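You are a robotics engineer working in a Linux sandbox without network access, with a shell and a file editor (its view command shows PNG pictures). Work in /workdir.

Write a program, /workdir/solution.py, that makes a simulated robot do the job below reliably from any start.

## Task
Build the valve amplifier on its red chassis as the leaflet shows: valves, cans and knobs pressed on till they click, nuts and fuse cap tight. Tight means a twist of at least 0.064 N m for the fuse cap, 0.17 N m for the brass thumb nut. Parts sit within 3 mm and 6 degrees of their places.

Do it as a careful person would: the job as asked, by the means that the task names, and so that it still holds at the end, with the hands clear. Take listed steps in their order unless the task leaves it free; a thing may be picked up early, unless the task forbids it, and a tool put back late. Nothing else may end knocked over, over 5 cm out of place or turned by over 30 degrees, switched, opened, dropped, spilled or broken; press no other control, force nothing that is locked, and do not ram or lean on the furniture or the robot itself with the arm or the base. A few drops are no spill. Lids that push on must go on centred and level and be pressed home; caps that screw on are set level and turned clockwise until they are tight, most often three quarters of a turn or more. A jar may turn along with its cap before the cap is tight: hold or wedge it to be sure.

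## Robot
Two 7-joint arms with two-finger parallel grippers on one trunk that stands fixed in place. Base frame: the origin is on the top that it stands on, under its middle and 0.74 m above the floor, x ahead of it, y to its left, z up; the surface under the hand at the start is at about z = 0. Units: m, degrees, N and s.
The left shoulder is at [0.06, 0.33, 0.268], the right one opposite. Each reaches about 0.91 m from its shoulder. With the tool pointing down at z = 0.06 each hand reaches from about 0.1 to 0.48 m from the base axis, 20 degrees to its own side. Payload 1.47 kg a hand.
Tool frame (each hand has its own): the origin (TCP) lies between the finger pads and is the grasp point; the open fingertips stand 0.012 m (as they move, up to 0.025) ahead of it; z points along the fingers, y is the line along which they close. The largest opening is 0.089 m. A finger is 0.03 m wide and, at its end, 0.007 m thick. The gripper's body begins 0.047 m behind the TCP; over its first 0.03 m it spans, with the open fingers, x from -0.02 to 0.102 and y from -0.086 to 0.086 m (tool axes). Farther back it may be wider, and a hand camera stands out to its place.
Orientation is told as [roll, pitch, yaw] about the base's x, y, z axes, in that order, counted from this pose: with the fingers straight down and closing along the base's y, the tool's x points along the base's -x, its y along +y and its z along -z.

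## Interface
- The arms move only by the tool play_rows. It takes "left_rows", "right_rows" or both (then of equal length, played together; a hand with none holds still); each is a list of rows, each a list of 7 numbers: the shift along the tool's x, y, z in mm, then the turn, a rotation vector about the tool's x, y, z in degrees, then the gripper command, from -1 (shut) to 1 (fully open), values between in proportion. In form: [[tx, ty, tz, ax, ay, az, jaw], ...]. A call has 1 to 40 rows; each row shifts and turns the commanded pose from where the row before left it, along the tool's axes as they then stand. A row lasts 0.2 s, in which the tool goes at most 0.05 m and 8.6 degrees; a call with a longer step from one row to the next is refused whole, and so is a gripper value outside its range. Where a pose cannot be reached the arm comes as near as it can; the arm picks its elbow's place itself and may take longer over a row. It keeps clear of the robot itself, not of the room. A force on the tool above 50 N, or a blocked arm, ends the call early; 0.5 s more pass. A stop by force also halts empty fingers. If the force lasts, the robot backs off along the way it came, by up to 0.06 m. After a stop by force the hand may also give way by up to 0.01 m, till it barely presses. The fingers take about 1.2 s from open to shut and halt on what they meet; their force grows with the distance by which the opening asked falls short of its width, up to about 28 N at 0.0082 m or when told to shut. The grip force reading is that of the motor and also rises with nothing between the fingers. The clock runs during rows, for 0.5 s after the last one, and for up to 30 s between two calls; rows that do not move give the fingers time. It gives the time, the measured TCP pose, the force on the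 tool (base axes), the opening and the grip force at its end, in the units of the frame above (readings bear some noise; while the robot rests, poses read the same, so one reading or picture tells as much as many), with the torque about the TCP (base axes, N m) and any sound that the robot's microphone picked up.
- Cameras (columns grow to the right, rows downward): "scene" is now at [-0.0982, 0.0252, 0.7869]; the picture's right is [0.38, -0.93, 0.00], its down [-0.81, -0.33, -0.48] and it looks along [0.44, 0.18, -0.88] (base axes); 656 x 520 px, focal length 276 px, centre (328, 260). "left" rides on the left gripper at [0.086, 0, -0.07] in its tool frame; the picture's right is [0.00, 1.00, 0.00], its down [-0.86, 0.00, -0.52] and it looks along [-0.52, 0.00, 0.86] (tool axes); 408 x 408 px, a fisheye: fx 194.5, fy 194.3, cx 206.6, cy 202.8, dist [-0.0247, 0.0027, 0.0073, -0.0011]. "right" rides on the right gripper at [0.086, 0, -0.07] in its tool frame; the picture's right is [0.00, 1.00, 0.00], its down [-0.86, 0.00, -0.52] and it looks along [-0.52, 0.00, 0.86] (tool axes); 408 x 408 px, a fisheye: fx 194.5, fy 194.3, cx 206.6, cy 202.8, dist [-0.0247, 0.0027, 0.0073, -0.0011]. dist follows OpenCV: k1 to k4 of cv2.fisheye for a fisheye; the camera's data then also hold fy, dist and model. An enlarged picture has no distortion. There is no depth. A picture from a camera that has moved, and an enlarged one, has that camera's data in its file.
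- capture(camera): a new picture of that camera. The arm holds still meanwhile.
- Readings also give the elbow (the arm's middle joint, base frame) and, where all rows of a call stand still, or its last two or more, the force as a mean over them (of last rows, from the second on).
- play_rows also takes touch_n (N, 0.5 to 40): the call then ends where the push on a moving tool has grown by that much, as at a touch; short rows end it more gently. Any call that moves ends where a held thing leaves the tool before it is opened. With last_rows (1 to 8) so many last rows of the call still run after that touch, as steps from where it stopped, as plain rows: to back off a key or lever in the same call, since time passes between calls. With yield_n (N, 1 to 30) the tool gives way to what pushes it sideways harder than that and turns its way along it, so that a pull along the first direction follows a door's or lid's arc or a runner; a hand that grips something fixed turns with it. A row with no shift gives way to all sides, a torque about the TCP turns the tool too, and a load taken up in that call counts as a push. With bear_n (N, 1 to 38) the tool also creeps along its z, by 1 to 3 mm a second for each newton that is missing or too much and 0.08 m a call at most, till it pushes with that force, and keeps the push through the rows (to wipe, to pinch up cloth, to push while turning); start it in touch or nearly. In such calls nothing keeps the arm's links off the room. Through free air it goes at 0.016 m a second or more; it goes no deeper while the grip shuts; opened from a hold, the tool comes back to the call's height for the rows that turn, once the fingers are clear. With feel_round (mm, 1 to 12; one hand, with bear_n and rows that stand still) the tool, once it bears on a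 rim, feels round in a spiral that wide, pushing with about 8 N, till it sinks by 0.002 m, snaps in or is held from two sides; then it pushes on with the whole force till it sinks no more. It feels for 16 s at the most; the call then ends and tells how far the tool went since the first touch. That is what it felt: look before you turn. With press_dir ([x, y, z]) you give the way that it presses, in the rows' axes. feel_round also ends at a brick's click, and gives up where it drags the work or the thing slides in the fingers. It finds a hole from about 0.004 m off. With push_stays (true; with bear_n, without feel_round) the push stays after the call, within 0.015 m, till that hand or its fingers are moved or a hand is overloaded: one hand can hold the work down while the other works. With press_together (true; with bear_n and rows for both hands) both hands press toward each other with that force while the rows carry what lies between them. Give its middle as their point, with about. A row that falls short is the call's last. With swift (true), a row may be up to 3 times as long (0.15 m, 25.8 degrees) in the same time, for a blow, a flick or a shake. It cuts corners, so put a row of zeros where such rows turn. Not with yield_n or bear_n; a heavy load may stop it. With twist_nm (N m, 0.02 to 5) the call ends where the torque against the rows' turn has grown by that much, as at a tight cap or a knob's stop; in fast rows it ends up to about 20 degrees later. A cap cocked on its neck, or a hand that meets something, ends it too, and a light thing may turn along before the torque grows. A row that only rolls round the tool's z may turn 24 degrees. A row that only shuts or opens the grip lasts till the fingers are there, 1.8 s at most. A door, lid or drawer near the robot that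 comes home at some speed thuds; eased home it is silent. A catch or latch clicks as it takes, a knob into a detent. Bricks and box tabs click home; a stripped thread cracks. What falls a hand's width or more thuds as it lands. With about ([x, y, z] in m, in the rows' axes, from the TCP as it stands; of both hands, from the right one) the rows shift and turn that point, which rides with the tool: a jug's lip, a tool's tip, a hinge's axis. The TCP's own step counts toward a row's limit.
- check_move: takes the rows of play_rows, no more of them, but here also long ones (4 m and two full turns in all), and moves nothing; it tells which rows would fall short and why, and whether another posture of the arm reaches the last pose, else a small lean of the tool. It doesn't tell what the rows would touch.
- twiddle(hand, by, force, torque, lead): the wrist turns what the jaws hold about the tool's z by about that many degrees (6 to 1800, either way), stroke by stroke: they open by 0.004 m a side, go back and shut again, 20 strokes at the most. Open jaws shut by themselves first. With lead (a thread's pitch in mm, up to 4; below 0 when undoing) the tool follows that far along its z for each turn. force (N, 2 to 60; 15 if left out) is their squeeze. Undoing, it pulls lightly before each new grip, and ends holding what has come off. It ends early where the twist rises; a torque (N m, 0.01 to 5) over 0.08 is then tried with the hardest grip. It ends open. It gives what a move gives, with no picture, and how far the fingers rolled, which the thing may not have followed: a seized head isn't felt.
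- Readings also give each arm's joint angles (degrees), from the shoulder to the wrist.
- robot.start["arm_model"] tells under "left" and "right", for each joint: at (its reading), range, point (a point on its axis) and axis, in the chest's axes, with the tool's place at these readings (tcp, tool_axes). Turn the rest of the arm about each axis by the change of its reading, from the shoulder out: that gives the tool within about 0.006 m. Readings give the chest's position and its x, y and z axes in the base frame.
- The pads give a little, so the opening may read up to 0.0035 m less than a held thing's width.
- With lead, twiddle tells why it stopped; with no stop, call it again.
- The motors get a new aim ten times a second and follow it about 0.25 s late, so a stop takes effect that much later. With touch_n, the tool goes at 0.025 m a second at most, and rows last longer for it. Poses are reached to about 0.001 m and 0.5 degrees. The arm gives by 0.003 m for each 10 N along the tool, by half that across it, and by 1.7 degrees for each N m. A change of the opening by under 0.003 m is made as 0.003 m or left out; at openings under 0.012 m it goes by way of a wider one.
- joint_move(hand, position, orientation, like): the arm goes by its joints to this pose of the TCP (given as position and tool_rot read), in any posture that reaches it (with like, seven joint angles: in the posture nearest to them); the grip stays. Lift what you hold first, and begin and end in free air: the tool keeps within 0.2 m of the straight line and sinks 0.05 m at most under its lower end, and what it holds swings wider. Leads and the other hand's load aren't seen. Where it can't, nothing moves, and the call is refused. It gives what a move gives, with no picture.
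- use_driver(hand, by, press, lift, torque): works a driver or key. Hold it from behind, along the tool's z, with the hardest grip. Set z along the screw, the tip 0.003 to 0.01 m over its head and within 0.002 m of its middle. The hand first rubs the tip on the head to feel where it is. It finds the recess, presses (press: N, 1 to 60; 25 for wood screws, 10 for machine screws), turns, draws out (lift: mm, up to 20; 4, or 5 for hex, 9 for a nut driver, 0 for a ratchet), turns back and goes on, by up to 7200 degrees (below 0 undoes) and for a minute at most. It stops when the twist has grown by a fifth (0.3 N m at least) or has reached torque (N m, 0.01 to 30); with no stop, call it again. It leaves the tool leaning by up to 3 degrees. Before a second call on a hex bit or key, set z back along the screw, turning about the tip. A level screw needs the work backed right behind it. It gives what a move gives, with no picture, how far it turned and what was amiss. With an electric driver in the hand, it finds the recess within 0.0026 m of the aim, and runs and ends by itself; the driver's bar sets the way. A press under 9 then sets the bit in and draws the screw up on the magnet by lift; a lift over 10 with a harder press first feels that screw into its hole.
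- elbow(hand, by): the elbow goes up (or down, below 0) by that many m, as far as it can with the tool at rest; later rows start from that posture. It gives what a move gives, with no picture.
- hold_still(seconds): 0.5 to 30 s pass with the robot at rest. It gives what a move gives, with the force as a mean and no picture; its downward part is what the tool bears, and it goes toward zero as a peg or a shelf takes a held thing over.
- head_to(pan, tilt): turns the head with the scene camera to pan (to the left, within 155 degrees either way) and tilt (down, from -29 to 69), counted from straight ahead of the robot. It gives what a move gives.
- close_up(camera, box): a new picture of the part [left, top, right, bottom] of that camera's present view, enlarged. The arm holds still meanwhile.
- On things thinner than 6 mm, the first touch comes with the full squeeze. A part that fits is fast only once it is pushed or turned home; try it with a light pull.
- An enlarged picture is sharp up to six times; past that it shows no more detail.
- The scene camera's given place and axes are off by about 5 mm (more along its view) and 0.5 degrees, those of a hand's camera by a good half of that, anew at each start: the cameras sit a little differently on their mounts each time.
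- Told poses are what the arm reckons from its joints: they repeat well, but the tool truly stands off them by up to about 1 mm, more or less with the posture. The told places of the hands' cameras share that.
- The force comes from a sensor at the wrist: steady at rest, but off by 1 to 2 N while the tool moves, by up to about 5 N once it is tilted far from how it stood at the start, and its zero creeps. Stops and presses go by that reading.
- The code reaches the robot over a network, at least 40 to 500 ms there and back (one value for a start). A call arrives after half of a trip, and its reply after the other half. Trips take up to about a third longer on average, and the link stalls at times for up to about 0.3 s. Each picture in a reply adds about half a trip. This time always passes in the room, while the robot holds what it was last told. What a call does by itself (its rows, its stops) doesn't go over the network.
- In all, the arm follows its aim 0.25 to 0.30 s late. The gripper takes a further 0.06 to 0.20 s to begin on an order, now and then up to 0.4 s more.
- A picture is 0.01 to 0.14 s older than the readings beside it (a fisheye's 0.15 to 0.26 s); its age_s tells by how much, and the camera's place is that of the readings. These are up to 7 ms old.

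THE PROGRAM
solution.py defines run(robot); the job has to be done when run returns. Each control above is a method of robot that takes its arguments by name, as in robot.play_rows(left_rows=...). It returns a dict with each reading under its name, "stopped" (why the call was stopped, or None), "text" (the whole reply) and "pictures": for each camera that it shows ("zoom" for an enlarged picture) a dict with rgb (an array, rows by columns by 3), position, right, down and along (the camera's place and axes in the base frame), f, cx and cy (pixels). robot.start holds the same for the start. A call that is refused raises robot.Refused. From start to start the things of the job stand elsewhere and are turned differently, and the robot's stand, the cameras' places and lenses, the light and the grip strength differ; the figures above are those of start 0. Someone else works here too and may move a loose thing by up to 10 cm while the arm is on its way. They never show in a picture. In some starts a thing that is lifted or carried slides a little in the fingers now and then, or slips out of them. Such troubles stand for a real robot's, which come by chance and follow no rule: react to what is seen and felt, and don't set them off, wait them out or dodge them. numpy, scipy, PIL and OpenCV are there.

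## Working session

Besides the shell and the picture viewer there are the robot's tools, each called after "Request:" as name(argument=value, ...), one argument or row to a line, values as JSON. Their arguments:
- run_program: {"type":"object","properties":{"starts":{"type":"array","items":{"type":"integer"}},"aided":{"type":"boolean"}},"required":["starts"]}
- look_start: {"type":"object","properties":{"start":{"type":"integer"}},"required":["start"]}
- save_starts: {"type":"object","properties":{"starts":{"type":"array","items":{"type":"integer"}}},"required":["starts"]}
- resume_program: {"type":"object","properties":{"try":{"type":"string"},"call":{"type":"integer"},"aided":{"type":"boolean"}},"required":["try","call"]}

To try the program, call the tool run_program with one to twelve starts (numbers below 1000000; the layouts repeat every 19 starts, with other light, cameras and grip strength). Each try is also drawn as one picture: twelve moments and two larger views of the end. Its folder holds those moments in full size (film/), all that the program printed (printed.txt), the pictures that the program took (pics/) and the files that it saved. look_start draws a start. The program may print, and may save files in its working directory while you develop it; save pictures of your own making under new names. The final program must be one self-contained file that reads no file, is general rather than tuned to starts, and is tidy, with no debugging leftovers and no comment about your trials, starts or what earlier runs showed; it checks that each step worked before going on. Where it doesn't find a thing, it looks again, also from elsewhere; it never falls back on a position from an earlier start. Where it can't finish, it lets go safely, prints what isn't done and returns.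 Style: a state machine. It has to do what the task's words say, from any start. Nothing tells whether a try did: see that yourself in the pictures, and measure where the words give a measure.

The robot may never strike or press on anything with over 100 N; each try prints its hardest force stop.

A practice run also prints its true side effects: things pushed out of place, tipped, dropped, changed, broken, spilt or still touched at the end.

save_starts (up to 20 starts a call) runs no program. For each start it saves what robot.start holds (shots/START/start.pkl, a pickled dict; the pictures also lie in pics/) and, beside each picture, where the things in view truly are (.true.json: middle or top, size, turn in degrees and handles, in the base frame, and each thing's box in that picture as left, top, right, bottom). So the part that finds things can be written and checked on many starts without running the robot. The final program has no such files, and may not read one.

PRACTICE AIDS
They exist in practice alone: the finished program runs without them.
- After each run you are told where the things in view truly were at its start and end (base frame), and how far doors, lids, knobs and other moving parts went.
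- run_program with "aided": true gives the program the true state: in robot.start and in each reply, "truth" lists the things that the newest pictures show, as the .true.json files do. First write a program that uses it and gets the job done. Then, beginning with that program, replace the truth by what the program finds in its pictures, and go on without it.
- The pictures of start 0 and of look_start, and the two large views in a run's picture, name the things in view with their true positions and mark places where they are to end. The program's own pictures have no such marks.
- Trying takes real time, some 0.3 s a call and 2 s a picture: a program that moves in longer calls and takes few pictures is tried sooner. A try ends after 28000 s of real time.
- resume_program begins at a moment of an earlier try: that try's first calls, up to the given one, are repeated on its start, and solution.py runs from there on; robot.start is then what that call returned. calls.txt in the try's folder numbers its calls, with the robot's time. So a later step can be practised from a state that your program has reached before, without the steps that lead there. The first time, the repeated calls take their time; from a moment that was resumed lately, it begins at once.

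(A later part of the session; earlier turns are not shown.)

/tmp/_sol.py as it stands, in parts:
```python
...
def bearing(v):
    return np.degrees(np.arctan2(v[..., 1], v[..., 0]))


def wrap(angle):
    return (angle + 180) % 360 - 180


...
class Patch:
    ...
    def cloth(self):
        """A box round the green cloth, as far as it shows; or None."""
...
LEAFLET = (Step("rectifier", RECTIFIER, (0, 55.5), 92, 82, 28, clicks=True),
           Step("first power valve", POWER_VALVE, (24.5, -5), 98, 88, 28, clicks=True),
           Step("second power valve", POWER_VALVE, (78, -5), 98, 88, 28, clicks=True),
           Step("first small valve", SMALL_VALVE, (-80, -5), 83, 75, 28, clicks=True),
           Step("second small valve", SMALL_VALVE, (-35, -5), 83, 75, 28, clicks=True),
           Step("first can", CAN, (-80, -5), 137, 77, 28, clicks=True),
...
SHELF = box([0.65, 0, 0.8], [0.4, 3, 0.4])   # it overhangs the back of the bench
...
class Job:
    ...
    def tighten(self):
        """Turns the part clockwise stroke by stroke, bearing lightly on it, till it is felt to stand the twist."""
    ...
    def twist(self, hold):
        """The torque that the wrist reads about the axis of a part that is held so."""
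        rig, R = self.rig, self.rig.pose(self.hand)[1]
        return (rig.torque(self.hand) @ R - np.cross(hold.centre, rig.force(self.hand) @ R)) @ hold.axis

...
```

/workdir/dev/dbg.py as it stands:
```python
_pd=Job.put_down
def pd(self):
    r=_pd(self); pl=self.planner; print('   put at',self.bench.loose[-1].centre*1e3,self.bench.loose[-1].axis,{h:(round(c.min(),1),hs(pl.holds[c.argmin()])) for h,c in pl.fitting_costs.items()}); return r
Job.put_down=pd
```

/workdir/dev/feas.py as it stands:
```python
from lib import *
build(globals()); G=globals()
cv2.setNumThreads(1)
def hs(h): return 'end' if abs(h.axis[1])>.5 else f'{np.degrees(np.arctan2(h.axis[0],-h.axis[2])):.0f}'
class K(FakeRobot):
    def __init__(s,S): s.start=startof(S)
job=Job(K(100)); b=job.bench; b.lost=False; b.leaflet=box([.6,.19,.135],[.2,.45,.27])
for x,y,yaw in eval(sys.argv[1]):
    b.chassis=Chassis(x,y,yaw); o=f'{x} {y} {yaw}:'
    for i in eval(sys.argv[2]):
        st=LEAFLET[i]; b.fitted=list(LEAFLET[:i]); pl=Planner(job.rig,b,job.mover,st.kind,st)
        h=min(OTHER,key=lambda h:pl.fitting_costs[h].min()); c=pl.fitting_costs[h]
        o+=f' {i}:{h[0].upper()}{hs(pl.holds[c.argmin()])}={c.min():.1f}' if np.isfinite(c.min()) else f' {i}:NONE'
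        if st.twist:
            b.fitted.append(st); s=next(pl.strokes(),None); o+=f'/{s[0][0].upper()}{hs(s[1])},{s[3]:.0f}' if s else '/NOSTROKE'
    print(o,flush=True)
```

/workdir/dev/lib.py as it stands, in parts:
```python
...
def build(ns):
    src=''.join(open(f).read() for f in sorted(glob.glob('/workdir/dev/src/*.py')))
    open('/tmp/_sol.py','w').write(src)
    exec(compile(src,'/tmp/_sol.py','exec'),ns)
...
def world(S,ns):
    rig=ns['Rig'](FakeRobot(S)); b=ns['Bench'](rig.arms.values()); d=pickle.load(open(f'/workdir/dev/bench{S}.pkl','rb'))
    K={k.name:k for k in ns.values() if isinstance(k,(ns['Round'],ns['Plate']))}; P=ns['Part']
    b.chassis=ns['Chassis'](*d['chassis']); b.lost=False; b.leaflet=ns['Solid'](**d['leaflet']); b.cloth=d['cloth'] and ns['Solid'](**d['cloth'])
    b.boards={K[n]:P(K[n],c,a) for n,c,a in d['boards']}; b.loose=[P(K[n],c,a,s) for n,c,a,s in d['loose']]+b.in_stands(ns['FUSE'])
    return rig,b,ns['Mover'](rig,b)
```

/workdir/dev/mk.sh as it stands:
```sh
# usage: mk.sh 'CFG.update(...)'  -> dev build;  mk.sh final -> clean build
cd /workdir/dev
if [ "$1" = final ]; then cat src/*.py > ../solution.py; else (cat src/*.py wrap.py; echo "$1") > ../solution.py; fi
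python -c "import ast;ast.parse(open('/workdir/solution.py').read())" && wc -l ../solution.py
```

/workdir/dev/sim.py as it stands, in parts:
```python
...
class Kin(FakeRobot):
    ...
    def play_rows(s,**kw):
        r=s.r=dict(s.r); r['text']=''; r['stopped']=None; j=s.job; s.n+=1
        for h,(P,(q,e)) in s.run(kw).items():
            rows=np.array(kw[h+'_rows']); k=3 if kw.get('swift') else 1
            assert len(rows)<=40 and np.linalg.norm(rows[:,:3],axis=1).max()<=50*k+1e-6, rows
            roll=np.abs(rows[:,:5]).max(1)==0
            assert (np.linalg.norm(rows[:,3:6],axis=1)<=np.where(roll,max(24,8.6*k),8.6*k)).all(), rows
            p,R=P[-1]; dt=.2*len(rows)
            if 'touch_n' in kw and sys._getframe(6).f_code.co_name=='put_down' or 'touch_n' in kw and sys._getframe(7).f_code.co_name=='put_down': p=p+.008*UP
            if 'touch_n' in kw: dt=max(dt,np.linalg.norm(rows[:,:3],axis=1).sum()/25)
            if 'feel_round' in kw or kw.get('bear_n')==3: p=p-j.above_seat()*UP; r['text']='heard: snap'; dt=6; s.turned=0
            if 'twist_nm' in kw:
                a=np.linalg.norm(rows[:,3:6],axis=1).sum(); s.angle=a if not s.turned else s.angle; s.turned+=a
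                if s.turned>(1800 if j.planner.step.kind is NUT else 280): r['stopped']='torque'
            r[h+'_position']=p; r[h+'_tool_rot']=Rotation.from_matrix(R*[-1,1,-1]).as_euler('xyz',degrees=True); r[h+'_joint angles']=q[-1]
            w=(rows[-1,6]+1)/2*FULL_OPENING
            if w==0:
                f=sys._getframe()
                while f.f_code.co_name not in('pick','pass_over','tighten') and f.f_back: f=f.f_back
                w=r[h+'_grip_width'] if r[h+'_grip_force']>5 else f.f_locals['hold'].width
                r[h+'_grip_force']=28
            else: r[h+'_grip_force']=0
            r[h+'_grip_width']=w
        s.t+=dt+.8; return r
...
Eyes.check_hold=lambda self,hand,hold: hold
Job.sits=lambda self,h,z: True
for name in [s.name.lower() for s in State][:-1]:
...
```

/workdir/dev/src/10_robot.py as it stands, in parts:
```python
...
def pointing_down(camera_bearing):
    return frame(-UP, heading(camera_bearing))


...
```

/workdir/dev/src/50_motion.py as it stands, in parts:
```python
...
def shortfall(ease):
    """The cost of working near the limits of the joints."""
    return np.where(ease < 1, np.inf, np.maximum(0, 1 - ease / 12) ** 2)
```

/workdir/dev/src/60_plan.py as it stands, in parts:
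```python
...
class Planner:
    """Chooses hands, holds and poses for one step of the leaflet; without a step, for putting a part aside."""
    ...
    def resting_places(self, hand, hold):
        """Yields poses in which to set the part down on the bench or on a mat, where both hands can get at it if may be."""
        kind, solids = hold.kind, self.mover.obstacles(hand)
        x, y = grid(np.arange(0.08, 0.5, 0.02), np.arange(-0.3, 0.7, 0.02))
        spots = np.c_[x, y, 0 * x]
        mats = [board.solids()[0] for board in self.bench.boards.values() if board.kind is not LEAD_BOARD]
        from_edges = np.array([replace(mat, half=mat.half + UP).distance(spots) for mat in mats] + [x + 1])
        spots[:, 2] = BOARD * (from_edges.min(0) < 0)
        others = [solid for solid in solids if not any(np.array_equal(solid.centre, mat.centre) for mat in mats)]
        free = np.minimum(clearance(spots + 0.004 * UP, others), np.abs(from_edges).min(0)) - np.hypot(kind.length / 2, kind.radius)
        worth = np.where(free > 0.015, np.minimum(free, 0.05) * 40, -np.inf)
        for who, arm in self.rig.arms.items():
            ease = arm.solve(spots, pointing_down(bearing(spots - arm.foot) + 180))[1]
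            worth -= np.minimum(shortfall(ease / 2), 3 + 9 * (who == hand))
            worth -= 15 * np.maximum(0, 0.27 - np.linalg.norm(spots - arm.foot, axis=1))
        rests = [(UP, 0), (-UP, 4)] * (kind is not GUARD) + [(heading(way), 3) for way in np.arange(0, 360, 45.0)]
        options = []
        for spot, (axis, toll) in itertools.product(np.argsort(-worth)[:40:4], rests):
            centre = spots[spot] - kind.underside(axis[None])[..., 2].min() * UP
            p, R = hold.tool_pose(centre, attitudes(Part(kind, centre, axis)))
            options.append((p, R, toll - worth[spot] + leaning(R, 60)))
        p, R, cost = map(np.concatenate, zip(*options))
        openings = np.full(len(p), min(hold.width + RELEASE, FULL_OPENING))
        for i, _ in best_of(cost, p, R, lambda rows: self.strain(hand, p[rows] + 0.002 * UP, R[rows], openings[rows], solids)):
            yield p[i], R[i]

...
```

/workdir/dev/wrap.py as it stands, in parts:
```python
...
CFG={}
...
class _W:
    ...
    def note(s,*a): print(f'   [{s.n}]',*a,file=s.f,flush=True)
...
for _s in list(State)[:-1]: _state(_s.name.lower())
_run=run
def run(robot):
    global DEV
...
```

```bash
cd /workdir/dev
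export OMP_NUM_THREADS=1 OPENBLAS_NUM_THREADS=1; (K=10 V=1 timeout 300 python sim.py 101 105 > /tmp/a.txt 2>&1 &); K=8 V=1 timeout 300 python sim.py 110 113 2>&1 | cut -c1-200; cut -c1-200 /tmp/a.txt
```

```text
first nut: the part is not screwed home
first nut: the part is not screwed home
first nut: the part is not screwed home
first nut: the part is not screwed home
first nut: the part is not screwed home
first nut: the part is not screwed home
first nut: the part is not screwed home
first nut: the part is not screwed home
Not done: first nut, second nut, fuse, fuse cap, middle knob, left knob, right knob
110 t=4462 calls=2770 cpu=26  pick R phi0[-1,36] lean21 | fit lean0 | recover | recover | recover | recover | recover | recover | recover | recover |
first nut: the part is not screwed home
first nut: the part is not screwed home
first nut: the part is not screwed home
first nut: the part is not screwed home
first nut: the part is not screwed home
first nut: the part is not screwed home
first nut: the part is not screwed home
first nut: the part is not screwed home
Not done: first nut, second nut, fuse, fuse cap, middle knob, left knob, right knob
113 t=4446 calls=2770 cpu=26  pick L phi-30[-7,40] lean23 | fit lean30 | recover | recover | recover | recover | recover | recover | recover | recover |
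101 fuse  pick R phi0[4,41] lean0 | fit lean0 | t=33 cpu=5
```

```bash
cd /workdir/dev; pkill -f sim.py; sed -i 's/^Job.sits=lambda self,h,z: True/Job.sits=lambda self,h,z: True\nJob.winds_up=lambda self,*a: True/; s/else 280)/else 1050)/' sim.py; export OMP_NUM_THREADS=1 OPENBLAS_NUM_THREADS=1; (K=10 V=1 timeout 300 python sim.py 101 105 > /tmp/a.txt 2>&1 &); K=8 V=1 timeout 300 python sim.py 110 113 2>&1 | cut -c1-200; cut -c1-200 /tmp/a.txt
```

```text
110 first nut  pick R phi0[-1,36] lean21 | fit lean0 | tighten L 260 lean0 | t=138 cpu=6
110 second nut  pick R phi45[-16,31] lean46 | put_down | pick R phi-90[-28,2] lean0 | pass_over phi0[2,39] | fit lean0 | tighten L 260 lean0 | t=313 cpu=13
110 fuse  pick L phi0[4,41] lean0 | fit lean0 | t=344 cpu=18
110 fuse cap  pick R phi-90[-32,-2] lean1 | pass_over phi0[4,41] | fit lean0 | tighten L 60 lean15 | t=539 cpu=25
110 middle knob  pick L phi0[-7,30] lean0 | fit lean0 | t=568 cpu=31
110 left knob  pick L phi-15[-6,37] lean15 | fit lean15 | t=599 cpu=37
110 right knob  pick L phi0[-3,34] lean0 | fit lean0 | t=631 cpu=43
The amplifier is built.
110 t=634 calls=289 cpu=43 
113 first nut  pick L phi-30[-7,40] lean23 | fit lean30 | tighten L 260 lean0 | t=135 cpu=6
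113 second nut  pick R phi45[-12,36] lean46 | fit lean45 | tighten L 120 lean0 | t=314 cpu=12
113 fuse  pick R phi0[4,41] lean0 | fit lean0 | t=346 cpu=17
113 fuse cap  pick R phi-90[-40,-10] lean3 | pass_over phi-30[-3,44] | fit lean30 | tighten R 40 lean0 | t=588 cpu=27
113 middle knob  pick L phi0[-7,30] lean0 | fit lean0 | t=619 cpu=32
113 left knob  pick L phi-15[-8,36] lean15 | fit lean15 | t=650 cpu=38
113 right knob  pick L phi-15[-8,36] lean15 | fit lean15 | t=681 cpu=44
The amplifier is built.
113 t=683 calls=357 cpu=44 
101 fuse  pick R phi0[4,41] lean0 | fit lean0 | t=33 cpu=5
101 fuse cap  pick L phi-90[-24,6] lean10 | pass_over phi0[7,44] | fit lean0 | tighten R 40 lean0 | t=270 cpu=16
Not done: middle knob, left knob, right knob
101 t=452 calls=254 cpu=33  pick L phi0[-7,30] lean0 | put_down | pick L phi0[-7,30] lean0 | put_down | pick L phi0[-7,30] lean0 | put_down | pick L phi0[-7,30] lean0 | put_down | pick L phi0[-7,30] l
105 fuse  pick R phi0[4,41] lean0 | fit lean0 | t=34 cpu=5
105 fuse cap  pick L phi-90[-32,-2] lean2 | pass_over phi-0[4,41] | fit lean0 | tighten R 40 lean0 | t=281 cpu=13
105 middle knob  pick L phi165[-45,-2] lean15 | pass_over phi0[-1,36] | fit lean0 | t=330 cpu=19
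105 left knob  pick L phi0[-7,30] lean0 | fit lean0 | t=361 cpu=24
105 right knob  pick L phi30[-8,39] lean30 | fit lean30 | t=392 cpu=29
The amplifier is built.
105 t=395 calls=218 cpu=29 
```

```bash
cd /workdir/dev; X=1 K=12 V=1 timeout 500 python sim.py 101 2>&1 | cut -c1-200 | head -8; python - <<'EOF'
from lib import *
build(globals()); b=world(101,globals())[1]
print([(p.kind.name,(p.centre*1e3).round().tolist()) for p in b.loose]); print([(k.name,(p.centre*1e3).round().tolist()) for k,p in b.boards.items()], b.cloth and (b.cloth.centre,b.cloth.half))
EOF
```

```text
   put at [120.  600.    9.5] [0. 0. 1.] {'left': (np.float64(inf), 'phi0[-22,16]'), 'right': (np.float64(0.8), 'phi0[-7,30]')}
   put at [120.  600.    9.5] [0. 0. 1.] {'left': (np.float64(inf), 'phi0[-22,16]'), 'right': (np.float64(0.8), 'phi0[-7,30]')}
   put at [120.  600.    9.5] [0. 0. 1.] {'left': (np.float64(inf), 'phi0[-22,16]'), 'right': (np.float64(0.8), 'phi0[-7,30]')}
   put at [120.  600.    9.5] [0. 0. 1.] {'left': (np.float64(inf), 'phi0[-22,16]'), 'right': (np.float64(0.8), 'phi0[-7,30]')}
   put at [120.  600.    9.5] [0. 0. 1.] {'left': (np.float64(inf), 'phi0[-22,16]'), 'right': (np.float64(0.8), 'phi0[-7,30]')}
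   put at [120.  600.    9.5] [ 0. -0.  1.] {'left': (np.float64(inf), 'phi0[-22,16]'), 'right': (np.float64(0.8), 'phi0[-7,30]')}
   put at [120.  600.    9.5] [ 0. -0.  1.] {'left': (np.float64(inf), 'phi0[-22,16]'), 'right': (np.float64(0.8), 'phi0[-7,30]')}
   put at [120.  600.    9.5] [-0. -0.  1.] {'left': (np.float64(inf), 'phi0[-22,16]'), 'right': (np.float64(0.8), 'phi0[-7,30]')}
[('valve guard', [376.0, -70.0, 18.0]), ('thumb nut', [217.0, -185.0, 15.0]), ('screening can', [236.0, 412.0, 22.0]), ('knob', [262.0, 533.0, 19.0]), ('knob', [383.0, 646.0, 10.0]), ('knob', [208.0, 549.0, 18.0]), ('fuse cap', [172.0, -113.0, 11.0]), ('thumb nut', [268.0, -122.0, 16.0]), ('rectifier', [305.0, -186.0, 24.0]), ('power valve', [306.0, -70.0, 53.0]), ('small valve', [259.0, 586.0, 19.0]), ('power valve', [305.0, -23.0, 24.0]), ('small valve', [116.0, 548.0, 10.0]), ('screening can', [407.0, 494.0, 27.0]), ('fuse', [230.0, 10.0, 25.0])]
[('valve board', [301.0, -70.0, 4.0]), ('can board', [299.0, 495.0, 4.0]), ('lead board', [538.0, 560.0, 4.0])] (array([ 0.44850001, -0.13299999,  0.015     ]), array([0.04099999, 0.0095    , 0.015     ]))
```

```bash
cd /workdir/dev/src; python - <<'EOF'
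def sub(f,a,b,n=1):
    s=open(f).read(); assert s.count(a)==n,(f,a,s.count(a)); open(f,'w').write(s.replace(a,b))
sub('60_plan.py','pointing_down(bearing(spots - arm.foot) + 180))[1]','pointing_down(bearing(spots - arm.foot)))[1]')
sub('60_plan.py','worth -= np.minimum(shortfall(ease / 2), 3 + 9 * (who == hand))','worth -= np.minimum(shortfall(ease / 2), 5 + 9 * (who == hand)) + (np.linalg.norm(spots - arm.foot, axis=1) / 0.6) ** 4')
EOF
cd ..; export OMP_NUM_THREADS=1 OPENBLAS_NUM_THREADS=1; (X=1 K=9 V=1 timeout 300 python sim.py 110 > /tmp/a.txt 2>&1 &); X=1 K=12 V=1 timeout 500 python sim.py 101 2>&1 | cut -c1-200 | head -12; cut -c1-200 /tmp/a.txt | head -3
```

```text
   put at [120.    0.    9.5] [0. 0. 1.] {'left': (np.float64(inf), 'phi0[-22,16]'), 'right': (np.float64(0.8), 'phi0[-7,30]')}
101 middle knob  pick L phi0[-7,30] lean0 | put_down | pick R phi0[-7,30] lean0 | fit lean0 | t=67 cpu=8
/tmp/_sol.py:309: UserWarning: Gimbal lock detected. Setting third angle to zero since it is not possible to uniquely determine all angles.
  self.call("play_rows", **{hand + "_rows": some[first:first + 40] for hand, some in rows.items()}, **options)
101 left knob  pick L phi180[-40,-3] lean0 | pass_over phi-0[-1,36] | fit lean0 | t=117 cpu=13
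101 right knob  pick L phi-45[-8,39] lean45 | fit lean45 | t=151 cpu=19
The amplifier is built.
101 t=155 calls=55 cpu=19 
   put at [120. -20.  12.] [ 0.7 -0.7 -0. ] {'left': (np.float64(0.3), 'phi0[-7,30]'), 'right': (np.float64(1.1), 'phi0[-7,30]')}
110 second nut  pick R phi45[-16,31] lean46 | put_down | pick R phi-90[-28,2] lean10 | pass_over phi0[2,39] | fit lean0 | tighten L 260 lean0 | t=177 cpu=7
110 fuse  pick L phi0[4,41] lean0 | fit lean0 | t=207 cpu=13
```

```bash
cd /workdir/dev; sed -i 's/x, y = grid(np.arange(0.08, 0.5, 0.02), np.arange(-0.3, 0.7, 0.02))/x, y = grid(np.arange(0.16, 0.5, 0.02), np.arange(-0.3, 0.7, 0.02))/' src/60_plan.py; cat > strip.py <<'EOF'
CFG.update(bad=7,tmax=2200)
_fin=Job.finish
def _finish(self):
    cap=LEAFLET[11]
    if not self.to_do and abs(wrap(self.bench.chassis.yaw+90))<3 and not CFG.get('stripped'):
        CFG['stripped']=1
        for tw in (.2,.3,.4):
            object.__setattr__(cap,'twist',tw); self.to_do=[cap]; self.planner=Planner(self.rig,self.bench,self.mover,cap.kind,cap); print('strip',tw,DEV.n)
            try: self.tighten()
            except Setback as e: print(e); break
        self.to_do=[]
    return _fin(self)
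Job.finish=_finish
EOF
python - <<'EOF'
s=open('wrap.py').read()
s=s.replace("_run=run\n","""_wu=Job.winds_up
def _winds(self,hold,angle,twist):
    r=_wu(self,hold,angle,twist); DEV.note('WINDS',r,f'{self.twist(hold)-twist+self.planner.step.twist:.2f} after {DEV.turned:.0f}'); 
    if r: DEV.line+=f' tight{self.twist(hold)-twist+self.planner.step.twist:.2f}@{DEV.turned:.0f}'; DEV.turned=0
    return r
Job.winds_up=_winds
_sb=Job.swing_back
def _swb(self,*a):
    r=_sb(self,*a); DEV.turned+=r[1]; return r
Job.swing_back=_swb
_run=run
""").replace("s.bad=0\n","s.bad=0; s.turned=0\n")
open('wrap.py','w').write(s)
EOF
bash mk.sh "$(cat strip.py)"
```

```text
2291 ../solution.py
```

Request:
run_program(
  starts=[100,101,102,103,110,112,113,118],
  aided=true,
)

```text
start 100: the program ran to its end; ended at 2202 s after 1243 calls; force stops 0; side effects: va lid is still touched; picture: runs/027_start100/film.png
truly, at the start (base frame, m): amplifier chassis middle [0.275, 0.225, 0.077], turned -90.0 degrees; fuse middle [0.23, 0.01, 0.025], turned -90.0 degrees; valve guard middle [0.375, -0.07, 0.02], turned -90.0 degrees; small valve middle [0.318, 0.461, 0.019], turned -171.0 degrees; screening can middle [0.284, 0.377, 0.014], turned -90.0 degrees; power valve middle [0.305, 0.01, 0.053], turned -90.0 degrees; small valve middle [0.399, 0.41, 0.02], turned -167.0 degrees; screening can middle [0.323, 0.581, 0.023], turned 68.0 degrees; power valve middle [0.305, -0.07, 0.053], turned -90.0 degrees; rectifier valve middle [0.293, -0.122, 0.024], turned 21.0 degrees; cream knob middle [0.221, 0.503, 0.019], turned -80.0 degrees; cream knob middle [0.179, 0.6, 0.014], turned -36.0 degrees; cream knob middle [0.234, 0.396, 0.019], turned 85.0 degrees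; fuse cap middle [0.253, -0.073, 0.021], turned -85.0 degrees; brass thumb nut middle [0.255, -0.199, 0.016], turned -16.0 degrees; brass thumb nut middle [0.079, -0.127, 0.007], turned 168.0 degrees
truly, at the end (base frame, m): amplifier chassis middle [0.275, 0.225, 0.077], turned -90.0 degrees; fuse middle [0.216, 0.134, 0.061], turned -62.0 degrees; valve guard middle [0.27, 0.225, 0.138], turned -90.0 degrees; small valve middle [0.27, 0.306, 0.076], turned 12.0 degrees; screening can middle [0.27, 0.261, 0.077], turned 15.0 degrees; power valve middle [0.27, 0.201, 0.088], turned -70.0 degrees; small valve middle [0.27, 0.261, 0.075], turned -56.0 degrees; screening can middle [0.27, 0.307, 0.077], turned -73.0 degrees; power valve middle [0.27, 0.147, 0.088], turned -140.0 degrees; rectifier valve middle [0.331, 0.225, 0.082], turned 8.0 degrees; cream knob middle [0.218, 0.325, 0.058], turned -133.0 degrees; cream knob middle [0.218, 0.215, 0.058], turned -161.0 degrees; cream knob middle [0.218, 0.27, 0.058], turned 74.0 degrees; fuse cap middle [0.216, 0.135, 0.066], turned -21.0 degrees; brass thumb nut middle [0.27, 0.344, 0.148], turned -8.0 degrees; brass thumb nut middle [0.27, 0.106, 0.148], turned -140.0 degrees
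rectifier: the part left the fingers
rectifier t=140 Xpick@58 search
second can t=555 clear_way put_down put_down
first nut t=791 tight0.33@2176
second nut t=1017 tight0.30@2270
fuse cap t=1347 tight0.12@1085
strip 0.2 795
fuse cap t=1510 tight0.21@16
strip 0.3 813
fuse cap t=1719 tight0.33@232
strip 0.4 960
dev stop
end t=2202 calls=1243 real=2820 cpu=147

start 101: the program ran to its end; ended at 1543 s after 1033 calls; force stops 0; side effects: none; picture: runs/027_start101/film.png
truly, at the start (base frame, m): amplifier chassis middle [0.252, 0.224, 0.077], turned -99.0 degrees; fuse middle [0.23, 0.01, 0.025], turned -90.0 degrees; valve guard middle [0.375, -0.07, 0.02], turned -90.0 degrees; small valve middle [0.115, 0.547, 0.011], turned -48.0 degrees; screening can middle [0.406, 0.494, 0.023], turned -16.0 degrees; power valve middle [0.305, -0.024, 0.024], turned -7.0 degrees; small valve middle [0.26, 0.587, 0.019], turned -20.0 degrees; screening can middle [0.236, 0.412, 0.023], turned -19.0 degrees; power valve middle [0.305, -0.07, 0.053], turned -90.0 degrees; rectifier valve middle [0.304, -0.187, 0.024], turned -10.0 degrees; cream knob middle [0.262, 0.533, 0.019], turned -2.0 degrees; cream knob middle [0.208, 0.549, 0.019], turned -170.0 degrees; cream knob middle [0.383, 0.645, 0.01], turned -13.0 degrees; fuse cap middle [0.171, -0.113, 0.011], turned -167.0 degrees; brass thumb nut middle [0.267, -0.122, 0.016], turned 104.0 degrees; brass thumb nut middle [0.216, -0.184, 0.016], turned 76.0 degrees
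truly, at the end (base frame, m): amplifier chassis middle [0.252, 0.224, 0.077], turned -99.0 degrees; fuse middle [0.179, 0.144, 0.061], turned -160.0 degrees; valve guard middle [0.247, 0.224, 0.138], turned -100.0 degrees; small valve middle [0.261, 0.305, 0.076], turned -21.0 degrees; screening can middle [0.253, 0.26, 0.077], turned 79.0 degrees; power valve middle [0.243, 0.201, 0.088], turned 141.0 degrees; small valve middle [0.253, 0.26, 0.075], turned 102.0 degrees; screening can middle [0.261, 0.306, 0.077], turned 51.0 degrees; power valve middle [0.234, 0.148, 0.088], turned -150.0 degrees; rectifier valve middle [0.308, 0.215, 0.082], turned -114.0 degrees; cream knob middle [0.262, 0.533, 0.019], turned -2.0 degrees; cream knob middle [0.208, 0.549, 0.019], turned -170.0 degrees; cream knob middle [0.383, 0.645, 0.01], turned -13.0 degrees; fuse cap middle [0.241, -0.06, 0.025], turned 120.0 degrees; brass thumb nut middle [0.228, 0.107, 0.148], turned -104.0 degrees; brass thumb nut middle [0.267, 0.342, 0.148], turned 79.0 degrees
first nut t=694 tight0.34@2183
second nut t=920 tight0.28@2238
fuse: the part has slid in the fingers
fuse: the part has slid in the fingers
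fuse: the right hand cannot get to the place
fuse t=1068 Xfit@501 put_down Xfit@527 put_down Xfit@554 !out of reach@555 put_down
fuse cap: no fuse cap was found
fuse cap: no fuse cap was found
fuse cap: no fuse cap was found
fuse cap: no fuse cap was found
no fuse cap was found
dev stop
end t=1542 calls=1033 real=1899 cpu=189  put_down search search search search search search search Xsearch@696 search search search search search search Xsearch@780 search search search search search search search Xsearch@864 !out of reach@865 search search search search search search Xsearch@949 search search search search search search search Xsearch@1033

start 102: the program ran to its end; ended at 897 s after 576 calls; force stops 0; side effects: none; picture: runs/027_start102/film.png
truly, at the start (base frame, m): amplifier chassis middle [0.306, 0.222, 0.077], turned 5.0 degrees; fuse middle [0.237, 0.011, 0.025], turned -91.0 degrees; valve guard middle [0.381, -0.07, 0.02], turned -91.0 degrees; small valve middle [0.269, 0.432, 0.019], turned 162.0 degrees; screening can middle [0.301, 0.588, 0.023], turned 137.0 degrees; power valve middle [0.255, -0.172, 0.024], turned 10.0 degrees; small valve middle [0.383, 0.343, 0.011], turned 141.0 degrees; screening can middle [0.393, 0.593, 0.023], turned 124.0 degrees; power valve middle [0.329, -0.042, 0.024], turned 38.0 degrees; rectifier valve middle [0.271, -0.106, 0.024], turned -122.0 degrees; cream knob middle [0.138, 0.45, 0.01], turned -123.0 degrees; cream knob middle [0.356, 0.463, 0.019], turned -89.0 degrees; cream knob middle [0.394, 0.526, 0.019], turned 63.0 degrees; fuse cap middle [0.219, -0.075, 0.021], turned -34.0 degrees; brass thumb nut middle [0.318, -0.198, 0.016], turned 135.0 degrees; brass thumb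 nut middle [0.322, 0.076, 0.011], turned 174.0 degrees
truly, at the end (base frame, m): amplifier chassis middle [0.306, 0.222, 0.077], turned 5.0 degrees; fuse middle [0.237, 0.011, 0.025], turned -91.0 degrees; valve guard middle [0.306, 0.216, 0.138], turned -175.0 degrees; small valve middle [0.27, 0.214, 0.075], turned 59.0 degrees; screening can middle [0.225, 0.21, 0.077], turned -120.0 degrees; power valve middle [0.331, 0.219, 0.088], turned -130.0 degrees; small valve middle [0.225, 0.21, 0.075], turned -140.0 degrees; screening can middle [0.271, 0.214, 0.077], turned -19.0 degrees; power valve middle [0.385, 0.223, 0.088], turned -131.0 degrees; rectifier valve middle [0.302, 0.277, 0.082], turned -129.0 degrees; cream knob middle [0.138, 0.45, 0.01], turned -123.0 degrees; cream knob middle [0.356, 0.463, 0.019], turned -89.0 degrees; cream knob middle [0.394, 0.526, 0.019], turned 63.0 degrees; fuse cap middle [0.221, -0.076, 0.02], turned -22.0 degrees; brass thumb nut middle [0.188, 0.207, 0.148], turned 148.0 degrees; brass thumb nut middle [0.36, -0.04, 0.02], turned 90.0 degrees
first nut t=624 tight0.34@2209
second nut: the part left the fingers
second nut: the left hand did not get there: stopped in row 10 (left hand): the held thing left the tool; the commanded pose is now the measured one
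second nut: the part has slid in the fingers
second nut: the part left the fingers
second nut: the part left the fingers
Not done: second nut, fuse, fuse cap, middle knob, left knob, right knob
end t=897 calls=576 real=1107 cpu=97  Xpick@385 search !thud@417 Xfit@417 search search search put_down Xpass_over@474 put_down Xpass_over@503 search search search search Xpick@552 search put_down

start 103: the program ran to its end; ended at 1274 s after 684 calls; force stops 0; side effects: none; picture: runs/027_start103/film.png
truly, at the start (base frame, m): amplifier chassis middle [0.311, 0.188, 0.077], turned 174.0 degrees; fuse middle [0.23, 0.01, 0.025], turned -90.0 degrees; valve guard middle [0.375, -0.07, 0.02], turned -90.0 degrees; small valve middle [0.332, 0.318, 0.011], turned -94.0 degrees; screening can middle [0.322, 0.563, 0.023], turned 2.0 degrees; power valve middle [0.322, 0.044, 0.024], turned 28.0 degrees; small valve middle [0.358, 0.34, 0.011], turned 52.0 degrees; screening can middle [0.374, 0.569, 0.023], turned 162.0 degrees; power valve middle [0.307, -0.109, 0.025], turned 68.0 degrees; rectifier valve middle [0.21, -0.268, 0.015], turned -154.0 degrees; cream knob middle [0.249, 0.532, 0.019], turned 150.0 degrees; cream knob middle [0.196, 0.479, 0.019], turned 24.0 degrees; cream knob middle [0.303, 0.612, 0.014], turned -109.0 degrees; fuse cap middle [0.235, -0.098, 0.02], turned -42.0 degrees; brass thumb nut middle [0.208, -0.16, 0.016], turned -130.0 degrees; brass thumb nut middle [0.178, -0.061, 0.01], turned 30.0 degrees
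truly, at the end (base frame, m): amplifier chassis middle [0.311, 0.188, 0.077], turned 174.0 degrees; fuse middle [0.227, 0.256, 0.061], turned -49.0 degrees; valve guard middle [0.31, 0.193, 0.138], turned 174.0 degrees; small valve middle [0.393, 0.184, 0.075], turned 144.0 degrees; screening can middle [0.347, 0.189, 0.077], turned 31.0 degrees; power valve middle [0.233, 0.201, 0.088], turned -71.0 degrees; small valve middle [0.347, 0.189, 0.075], turned 167.0 degrees; screening can middle [0.393, 0.184, 0.077], turned 30.0 degrees; power valve middle [0.287, 0.195, 0.088], turned -66.0 degrees; rectifier valve middle [0.305, 0.132, 0.082], turned -169.0 degrees; cream knob middle [0.416, 0.234, 0.058], turned -124.0 degrees; cream knob middle [0.361, 0.24, 0.058], turned 36.0 degrees; cream knob middle [0.307, 0.246, 0.058], turned -123.0 degrees; fuse cap middle [0.227, 0.256, 0.066], turned 146.0 degrees; brass thumb nut middle [0.429, 0.18, 0.148], turned 147.0 degrees; brass thumb nut middle [0.193, 0.205, 0.148], turned -60.0 degrees
first nut t=666 tight0.27@2212
second nut t=865 tight0.26@2195
fuse cap: the part did not go home
fuse cap t=1164 Xfit@506 tight0.26@1077
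The amplifier is built.
end t=1274 calls=684 real=1557 cpu=102

start 110: the program ran to its end; ended at 1338 s after 785 calls; force stops 0; side effects: none; picture: runs/027_start110/film.png
truly, at the start (base frame, m): amplifier chassis middle [0.292, 0.208, 0.077], turned 22.0 degrees; fuse middle [0.23, 0.01, 0.025], turned -90.0 degrees; valve guard middle [0.375, -0.07, 0.02], turned -90.0 degrees; small valve middle [0.277, 0.595, 0.019], turned 7.0 degrees; screening can middle [0.216, 0.594, 0.023], turned 80.0 degrees; power valve middle [0.313, -0.023, 0.024], turned 117.0 degrees; small valve middle [0.408, 0.451, 0.02], turned -85.0 degrees; screening can middle [0.259, 0.333, 0.014], turned 59.0 degrees; power valve middle [0.305, -0.07, 0.053], turned -90.0 degrees; rectifier valve middle [0.211, -0.122, 0.024], turned 13.0 degrees; cream knob middle [0.406, 0.581, 0.019], turned -118.0 degrees; cream knob middle [0.236, 0.446, 0.019], turned 25.0 degrees; cream knob middle [0.323, 0.523, 0.019], turned 18.0 degrees; fuse cap middle [0.324, -0.264, 0.011], turned 90.0 degrees; brass thumb nut middle [0.18, -0.062, 0.009], turned -57.0 degrees; brass thumb nut middle [0.178, -0.181, 0.011], turned 84.0 degrees
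truly, at the end (base frame, m): amplifier chassis middle [0.292, 0.208, 0.077], turned 22.0 degrees; fuse middle [0.398, 0.187, 0.061], turned 25.0 degrees; valve guard middle [0.293, 0.203, 0.138], turned -157.0 degrees; small valve middle [0.218, 0.172, 0.075], turned 91.0 degrees; screening can middle [0.218, 0.172, 0.077], turned 15.0 degrees; power valve middle [0.366, 0.233, 0.088], turned -76.0 degrees; small valve middle [0.26, 0.189, 0.075], turned 94.0 degrees; screening can middle [0.261, 0.189, 0.077], turned -161.0 degrees; power valve middle [0.316, 0.212, 0.088], turned -30.0 degrees; rectifier valve middle [0.271, 0.26, 0.082], turned -134.0 degrees; cream knob middle [0.323, 0.159, 0.058], turned -6.0 degrees; cream knob middle [0.272, 0.138, 0.058], turned -70.0 degrees; cream knob middle [0.222, 0.117, 0.058], turned 73.0 degrees; fuse cap middle [0.398, 0.188, 0.066], turned -82.0 degrees; brass thumb nut middle [0.184, 0.158, 0.148], turned -104.0 degrees; brass thumb nut middle [0.404, 0.249, 0.148], turned -113.0 degrees
first nut t=729 tight0.30@2351
second nut t=942 put_down tight0.26@2208
fuse cap t=1221 tight0.14@1085
The amplifier is built.
end t=1338 calls=785 real=1574 cpu=102

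start 112: the program ran to its end; ended at 1711 s after 1364 calls; force stops 0; side effects: va board l is still touched; picture: runs/027_start112/film.png
truly, at the start (base frame, m): amplifier chassis middle [0.299, 0.256, 0.077], turned -7.0 degrees; fuse middle [0.23, 0.01, 0.025], turned -90.0 degrees; valve guard middle [0.375, -0.07, 0.02], turned -90.0 degrees; small valve middle [0.303, 0.444, 0.02], turned 67.0 degrees; screening can middle [0.123, 0.425, 0.014], turned 4.0 degrees; power valve middle [0.305, 0.01, 0.053], turned -90.0 degrees; small valve middle [0.26, 0.58, 0.019], turned -48.0 degrees; screening can middle [0.418, 0.462, 0.023], turned -102.0 degrees; power valve middle [0.305, -0.07, 0.053], turned -90.0 degrees; rectifier valve middle [0.27, -0.284, 0.015], turned -52.0 degrees; cream knob middle [0.342, 0.607, 0.01], turned 40.0 degrees; cream knob middle [0.356, 0.402, 0.019], turned -30.0 degrees; cream knob middle [0.332, 0.495, 0.019], turned 111.0 degrees; fuse cap middle [0.23, -0.045, 0.025], turned -90.0 degrees; brass thumb nut middle [0.191, -0.102, 0.016], turned -32.0 degrees; brass thumb nut middle [0.25, -0.112, 0.016], turned -163.0 degrees
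truly, at the end (base frame, m): amplifier chassis middle [0.299, 0.256, 0.077], turned -7.0 degrees; fuse middle [0.381, 0.186, 0.061], turned -11.0 degrees; valve guard middle [0.299, 0.25, 0.138], turned 173.0 degrees; small valve middle [0.217, 0.261, 0.075], turned 87.0 degrees; screening can middle [0.217, 0.261, 0.077], turned -74.0 degrees; power valve middle [0.376, 0.241, 0.088], turned 59.0 degrees; small valve middle [0.263, 0.255, 0.075], turned 70.0 degrees; screening can middle [0.262, 0.255, 0.077], turned -1.0 degrees; power valve middle [0.322, 0.248, 0.088], turned -50.0 degrees; rectifier valve middle [0.306, 0.311, 0.082], turned -106.0 degrees; cream knob middle [0.342, 0.607, 0.01], turned 40.0 degrees; cream knob middle [0.356, 0.402, 0.018], turned -30.0 degrees; fuse cap middle [0.381, 0.186, 0.066], turned -9.0 degrees; brass thumb nut middle [0.18, 0.265, 0.148], turned 102.0 degrees; brass thumb nut middle [0.416, 0.236, 0.148], turned -147.0 degrees; small valve board middle [0.307, 0.486, 0.009], turned -89.0 degrees
first nut t=677 tight0.27@2277
second nut t=943 tight0.32@2347
fuse cap: no fuse cap was found
fuse cap: no fuse cap was found
fuse cap: no fuse cap was found
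fuse cap: no fuse cap was found
fuse cap: no fuse cap was found
fuse cap: no fuse cap was found
fuse cap: no fuse cap was found
fuse cap t=1692 search search search search search search search Xsearch@703 search search search search search search Xsearch@788 search search search search search search search Xsearch@872 search search search search search search Xsearch@956 search search search search search search search Xsearch@1041 search search search search search search Xsearch@1125 search search search search search search search Xsearch@1209 search tight0.23@1085
the fingers met something on their way to the part
dev stop
end t=1711 calls=1364 real=2450 cpu=228  Xpick@1364

start 113: the program ran to its end; ended at 1316 s after 837 calls; force stops 0; side effects: none; picture: runs/027_start113/film.png
truly, at the start (base frame, m): amplifier chassis middle [0.296, 0.25, 0.077], turned 178.0 degrees; fuse middle [0.23, 0.01, 0.025], turned -90.0 degrees; valve guard middle [0.375, -0.07, 0.02], turned -90.0 degrees; small valve middle [0.366, 0.579, 0.02], turned 9.0 degrees; screening can middle [0.405, 0.401, 0.023], turned 166.0 degrees; power valve middle [0.316, -0.021, 0.024], turned 128.0 degrees; small valve middle [0.399, 0.49, 0.019], turned -147.0 degrees; screening can middle [0.358, 0.423, 0.023], turned 170.0 degrees; power valve middle [0.305, -0.07, 0.053], turned -90.0 degrees; rectifier valve middle [0.334, -0.228, 0.018], turned -15.0 degrees; cream knob middle [0.254, 0.477, 0.019], turned -65.0 degrees; cream knob middle [0.242, 0.428, 0.019], turned -91.0 degrees; cream knob middle [0.196, 0.451, 0.019], turned -7.0 degrees; fuse cap middle [0.263, -0.152, 0.02], turned -178.0 degrees; brass thumb nut middle [0.177, -0.152, 0.011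], turned 80.0 degrees; brass thumb nut middle [0.181, -0.077, 0.011], turned -99.0 degrees
truly, at the end (base frame, m): amplifier chassis middle [0.296, 0.25, 0.077], turned 178.0 degrees; fuse middle [0.208, 0.312, 0.061], turned -169.0 degrees; valve guard middle [0.297, 0.255, 0.138], turned 178.0 degrees; small valve middle [0.377, 0.251, 0.075], turned 115.0 degrees; screening can middle [0.332, 0.253, 0.077], turned 30.0 degrees; power valve middle [0.272, 0.256, 0.088], turned -18.0 degrees; small valve middle [0.332, 0.253, 0.075], turned 139.0 degrees; screening can middle [0.378, 0.251, 0.077], turned 41.0 degrees; power valve middle [0.218, 0.258, 0.088], turned 120.0 degrees; rectifier valve middle [0.294, 0.194, 0.082], turned -171.0 degrees; cream knob middle [0.343, 0.305, 0.057], turned 135.0 degrees; cream knob middle [0.398, 0.303, 0.058], turned -69.0 degrees; cream knob middle [0.288, 0.307, 0.058], turned 13.0 degrees; fuse cap middle [0.208, 0.312, 0.066], turned 150.0 degrees; brass thumb nut middle [0.177, 0.259, 0.148], turned -32.0 degrees; brass thumb nut middle [0.415, 0.25, 0.148], turned 150.0 degrees
guard: the part did not go home
guard t=432 !out of reach@270 Xfit@284
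first nut t=610 tight0.30@2218
second nut t=896 tight0.32@2292
fuse cap t=1213 tight0.13@1069
The amplifier is built.
end t=1316 calls=837 real=1654 cpu=104

start 118: the program ran to its end; ended at 1412 s after 749 calls; force stops 0; side effects: none; picture: runs/027_start118/film.png
truly, at the start (base frame, m): amplifier chassis middle [0.291, 0.204, 0.077], turned 176.0 degrees; fuse middle [0.23, 0.01, 0.025], turned -90.0 degrees; valve guard middle [0.375, -0.07, 0.02], turned -90.0 degrees; small valve middle [0.223, 0.531, 0.02], turned 174.0 degrees; screening can middle [0.387, 0.393, 0.023], turned -106.0 degrees; power valve middle [0.306, 0.043, 0.025], turned -97.0 degrees; small valve middle [0.285, 0.452, 0.02], turned 81.0 degrees; screening can middle [0.402, 0.472, 0.023], turned -169.0 degrees; power valve middle [0.305, -0.07, 0.053], turned -90.0 degrees; rectifier valve middle [0.242, -0.103, 0.024], turned 158.0 degrees; cream knob middle [0.379, 0.617, 0.011], turned 10.0 degrees; cream knob middle [0.269, 0.399, 0.019], turned 108.0 degrees; cream knob middle [0.194, 0.434, 0.019], turned 99.0 degrees; fuse cap middle [0.256, -0.196, 0.02], turned 42.0 degrees; brass thumb nut middle [0.181, -0.182, 0.009], turned 7.0 degrees; brass thumb nut middle [0.233, -0.058, 0.016], turned -55.0 degrees
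truly, at the end (base frame, m): amplifier chassis middle [0.29, 0.204, 0.077], turned 177.0 degrees; fuse middle [0.204, 0.267, 0.061], turned -179.0 degrees; valve guard middle [0.29, 0.209, 0.138], turned 177.0 degrees; small valve middle [0.327, 0.207, 0.075], turned 128.0 degrees; screening can middle [0.373, 0.204, 0.077], turned 35.0 degrees; power valve middle [0.267, 0.21, 0.088], turned -39.0 degrees; small valve middle [0.372, 0.204, 0.075], turned 118.0 degrees; screening can middle [0.327, 0.206, 0.077], turned 31.0 degrees; power valve middle [0.213, 0.213, 0.088], turned -60.0 degrees; rectifier valve middle [0.287, 0.148, 0.082], turned -86.0 degrees; cream knob middle [0.339, 0.258, 0.058], turned -113.0 degrees; cream knob middle [0.284, 0.261, 0.057], turned -103.0 degrees; cream knob middle [0.394, 0.254, 0.058], turned 113.0 degrees; fuse cap middle [0.204, 0.268, 0.066], turned 134.0 degrees; brass thumb nut middle [0.172, 0.216, 0.148], turned -8.0 degrees; brass thumb nut middle [0.409, 0.201, 0.148], turned -136.0 degrees
first nut t=678 tight0.26@2181
second nut t=873 tight0.28@2171
fuse cap t=1247 tight0.13@1088
right knob: the fingers did not close on the part as they should
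right knob t=1408 Xpick@713 search
The amplifier is built.
end t=1412 calls=749 real=1587 cpu=104
```

```bash
cd /workdir
cat dev/r1.py dev/lib.py; cd runs; grep "SURVEY \[\|INSPECT fuse cap" 027_start112/log.txt | sed "s/('[a-z ]*\(valve\|can\|guard\|knob\|nut\|rectifier\)', [^)]*), //g" | cut -c1-200 | awk 'NR<8 || /cap/' | head -20
```

```text
# usage: r1.py run:n,n,n run:n ... -> sheet of recorded pictures
from lib import *
import cv2
ims=[]
for a in sys.argv[1:]:
    run,ns=a.split(':'); rec={r['n']:r for r in pickle.load(open(glob.glob(f'/workdir/runs/{run}/rec.pkl')[0],'rb'))}
    if ns.isalpha() or '_' in ns: ns=[n for n,r in rec.items() if r['tag']==ns]
    else: ns=map(int,ns.split(','))
    for n in ns:
        im=cv2.resize(rec[n]['pic']['rgb'],(300,300),interpolation=cv2.INTER_AREA); cv2.putText(im,f'{run[-3:]}:{n}',(2,12),0,.45,(255,0,255),1,cv2.LINE_AA); ims.append(im)
sheet(ims)
import glob,pickle,json,sys,os,time
import numpy as np
def build(ns):
    src=''.join(open(f).read() for f in sorted(glob.glob('/workdir/dev/src/*.py')))
    open('/tmp/_sol.py','w').write(src)
    exec(compile(src,'/tmp/_sol.py','exec'),ns)
def logpath(S):
    return sorted(glob.glob(f'/workdir/runs/01[567]_start{S}/log.pkl'))[-1]
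def loadlog(S): return pickle.load(open(logpath(S),'rb'))
def truth(S):
    th={}
    for f in glob.glob(f'/workdir/shots/{S%19}/pics/*.true.json'):
        for t in json.load(open(f))['things']: th[(t['name'],tuple(t['centre']))]=t
    return list(th.values())
REG={'right':(0.25,-0.12),'left':(0.29,0.50)}
def survey_views(S,h,ns,step=0.0007):
    cal=pickle.load(open('/workdir/dev/cal.pkl','rb')); log=loadlog(S)
    return [ns['View']([l[2] for l in log if l[0]==f'sur{k}' and l[1]==h],cam(cal[S][1][h]),np.r_[REG[h],0],0.22,step) for k in(0,1)]
def kind_of(name,ns):
    for k,v in {'rectifier':'RECTIFIER','power':'POWER_VALVE','small valve':'SMALL_VALVE','screening':'CAN','cap':'CAP','knob':'KNOB','nut':'NUT','guard':'GUARD','fuse':'FUSE'}.items():
        if k in name and 'board' not in name: return ns[v]
def draw(view,part,ns,px=180,half=None,gain=1,text=''):
    import cv2
    k=part.kind; half=half or (k.length/2+0.012)
    c=view.pixels(part.centre); s=half/view.step*1.08; M=np.array([[0,-1,0],[-1,0,0]],float)*0
    sc=px/(2*s); M=np.array([[-sc,0,px/2+c[0]*sc],[0,-sc,px/2+c[1]*sc]])
    im=cv2.warpAffine(np.clip(view.colours*gain,0,255).astype(np.uint8),M,(px,px),flags=cv2.INTER_CUBIC)
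    tw=ns['unit'](view.eye-part.centre); F,a=k.showing(part.axis[None],tw[None]); F=F[0]; a=[c[0] for c in a] if hasattr(k,'profile') else a
    for p,o in zip(view.pixels(a[0]@F.T+part.centre),a[2]):
        q=M@np.r_[p,1]; cv2.circle(im,(int(round(q[0]*16)),int(round(q[1]*16))),12,(255,0,0) if o else (0,255,0),-1,cv2.LINE_AA,4)
    cv2.putText(im,text,(1,10),0,0.36,(255,0,255),1,cv2.LINE_AA)
    return im
def sheet(ims,name='m',width=1800):
    from PIL import Image
    n=width//ims[0].shape[1]//2*2; ims=list(ims)
    while len(ims)%n: ims.append(ims[0]*0)
    Image.fromarray(np.vstack([np.hstack(ims[i:i+n]) for i in range(0,len(ims),n)])).save(f'/workdir/pics/{name}.png')

def cam(e,wood=(5.05,.43,0)):
    import types
    return types.SimpleNamespace(error=e,wood=np.array(wood))

def startof(S): return pickle.load(open(f'/workdir/shots/{S%19}/start.pkl','rb'))
def arms(S,ns):
    st=startof(S); return [ns['Arm'](st['arm_model'][h],st['chest position'],st['chest axes']) for h in('left','right')]
class FakeRobot:
    class Refused(Exception): pass
    def __init__(s,S): s.start=startof(S)
def world(S,ns):
    rig=ns['Rig'](FakeRobot(S)); b=ns['Bench'](rig.arms.values()); d=pickle.load(open(f'/workdir/dev/bench{S}.pkl','rb'))
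    K={k.name:k for k in ns.values() if isinstance(k,(ns['Round'],ns['Plate']))}; P=ns['Part']
    b.chassis=ns['Chassis'](*d['chassis']); b.lost=False; b.leaflet=ns['Solid'](**d['leaflet']); b.cloth=d['cloth'] and ns['Solid'](**d['cloth'])
    b.boards={K[n]:P(K[n],c,a) for n,c,a in d['boards']}; b.loose=[P(K[n],c,a,s) for n,c,a,s in d['loose']]+b.in_stands(ns['FUSE'])
    return rig,b,ns['Mover'](rig,b)
   [26] SURVEY [('fuse cap', [231, -46, 25], 1.53)]
   [47] SURVEY [('fuse cap', [231, -46, 25], 1.53), ('screening can', [419, 461, 23], 1.36)]
   [613] == INSPECT fuse cap
   [619] INSPECT fuse cap [231.2 -46.1  25. ] -> None
   [625] SURVEY [('knob', [333, 495, 19], 1.5)]
   [637] SURVEY [('knob', [333, 495, 19], 1.5)]
   [649] SURVEY [('knob', [333, 495, 19], 1.5)]
   [716] SURVEY [('fuse cap', [228, -48, 27], 1.56)]
   [716] == INSPECT fuse cap
   [722] INSPECT fuse cap [228.2 -47.9  26.7] -> None
   [884] SURVEY [('fuse cap', [231, -46, 24], 1.64), ('knob', [333, 495, 19], 1.5)]
   [884] == INSPECT fuse cap
   [890] INSPECT fuse cap [230.8 -46.4  24.4] -> None
   [1053] SURVEY [('fuse cap', [231, -47, 25], 1.54)]
   [1053] == INSPECT fuse cap
   [1059] INSPECT fuse cap [231.4 -47.1  25.3] -> None
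   [1222] SURVEY [('fuse cap', [228, -47, 26], 1.5)]
   [1222] == INSPECT fuse cap
   [1228] INSPECT fuse cap [228.2 -46.8  26.1] -> [230.6 -46.3  25. ] [0.0, 0.0, 1.0] s1.36 err[ 0.6 -1.3  0. ] tilt 0/0
```

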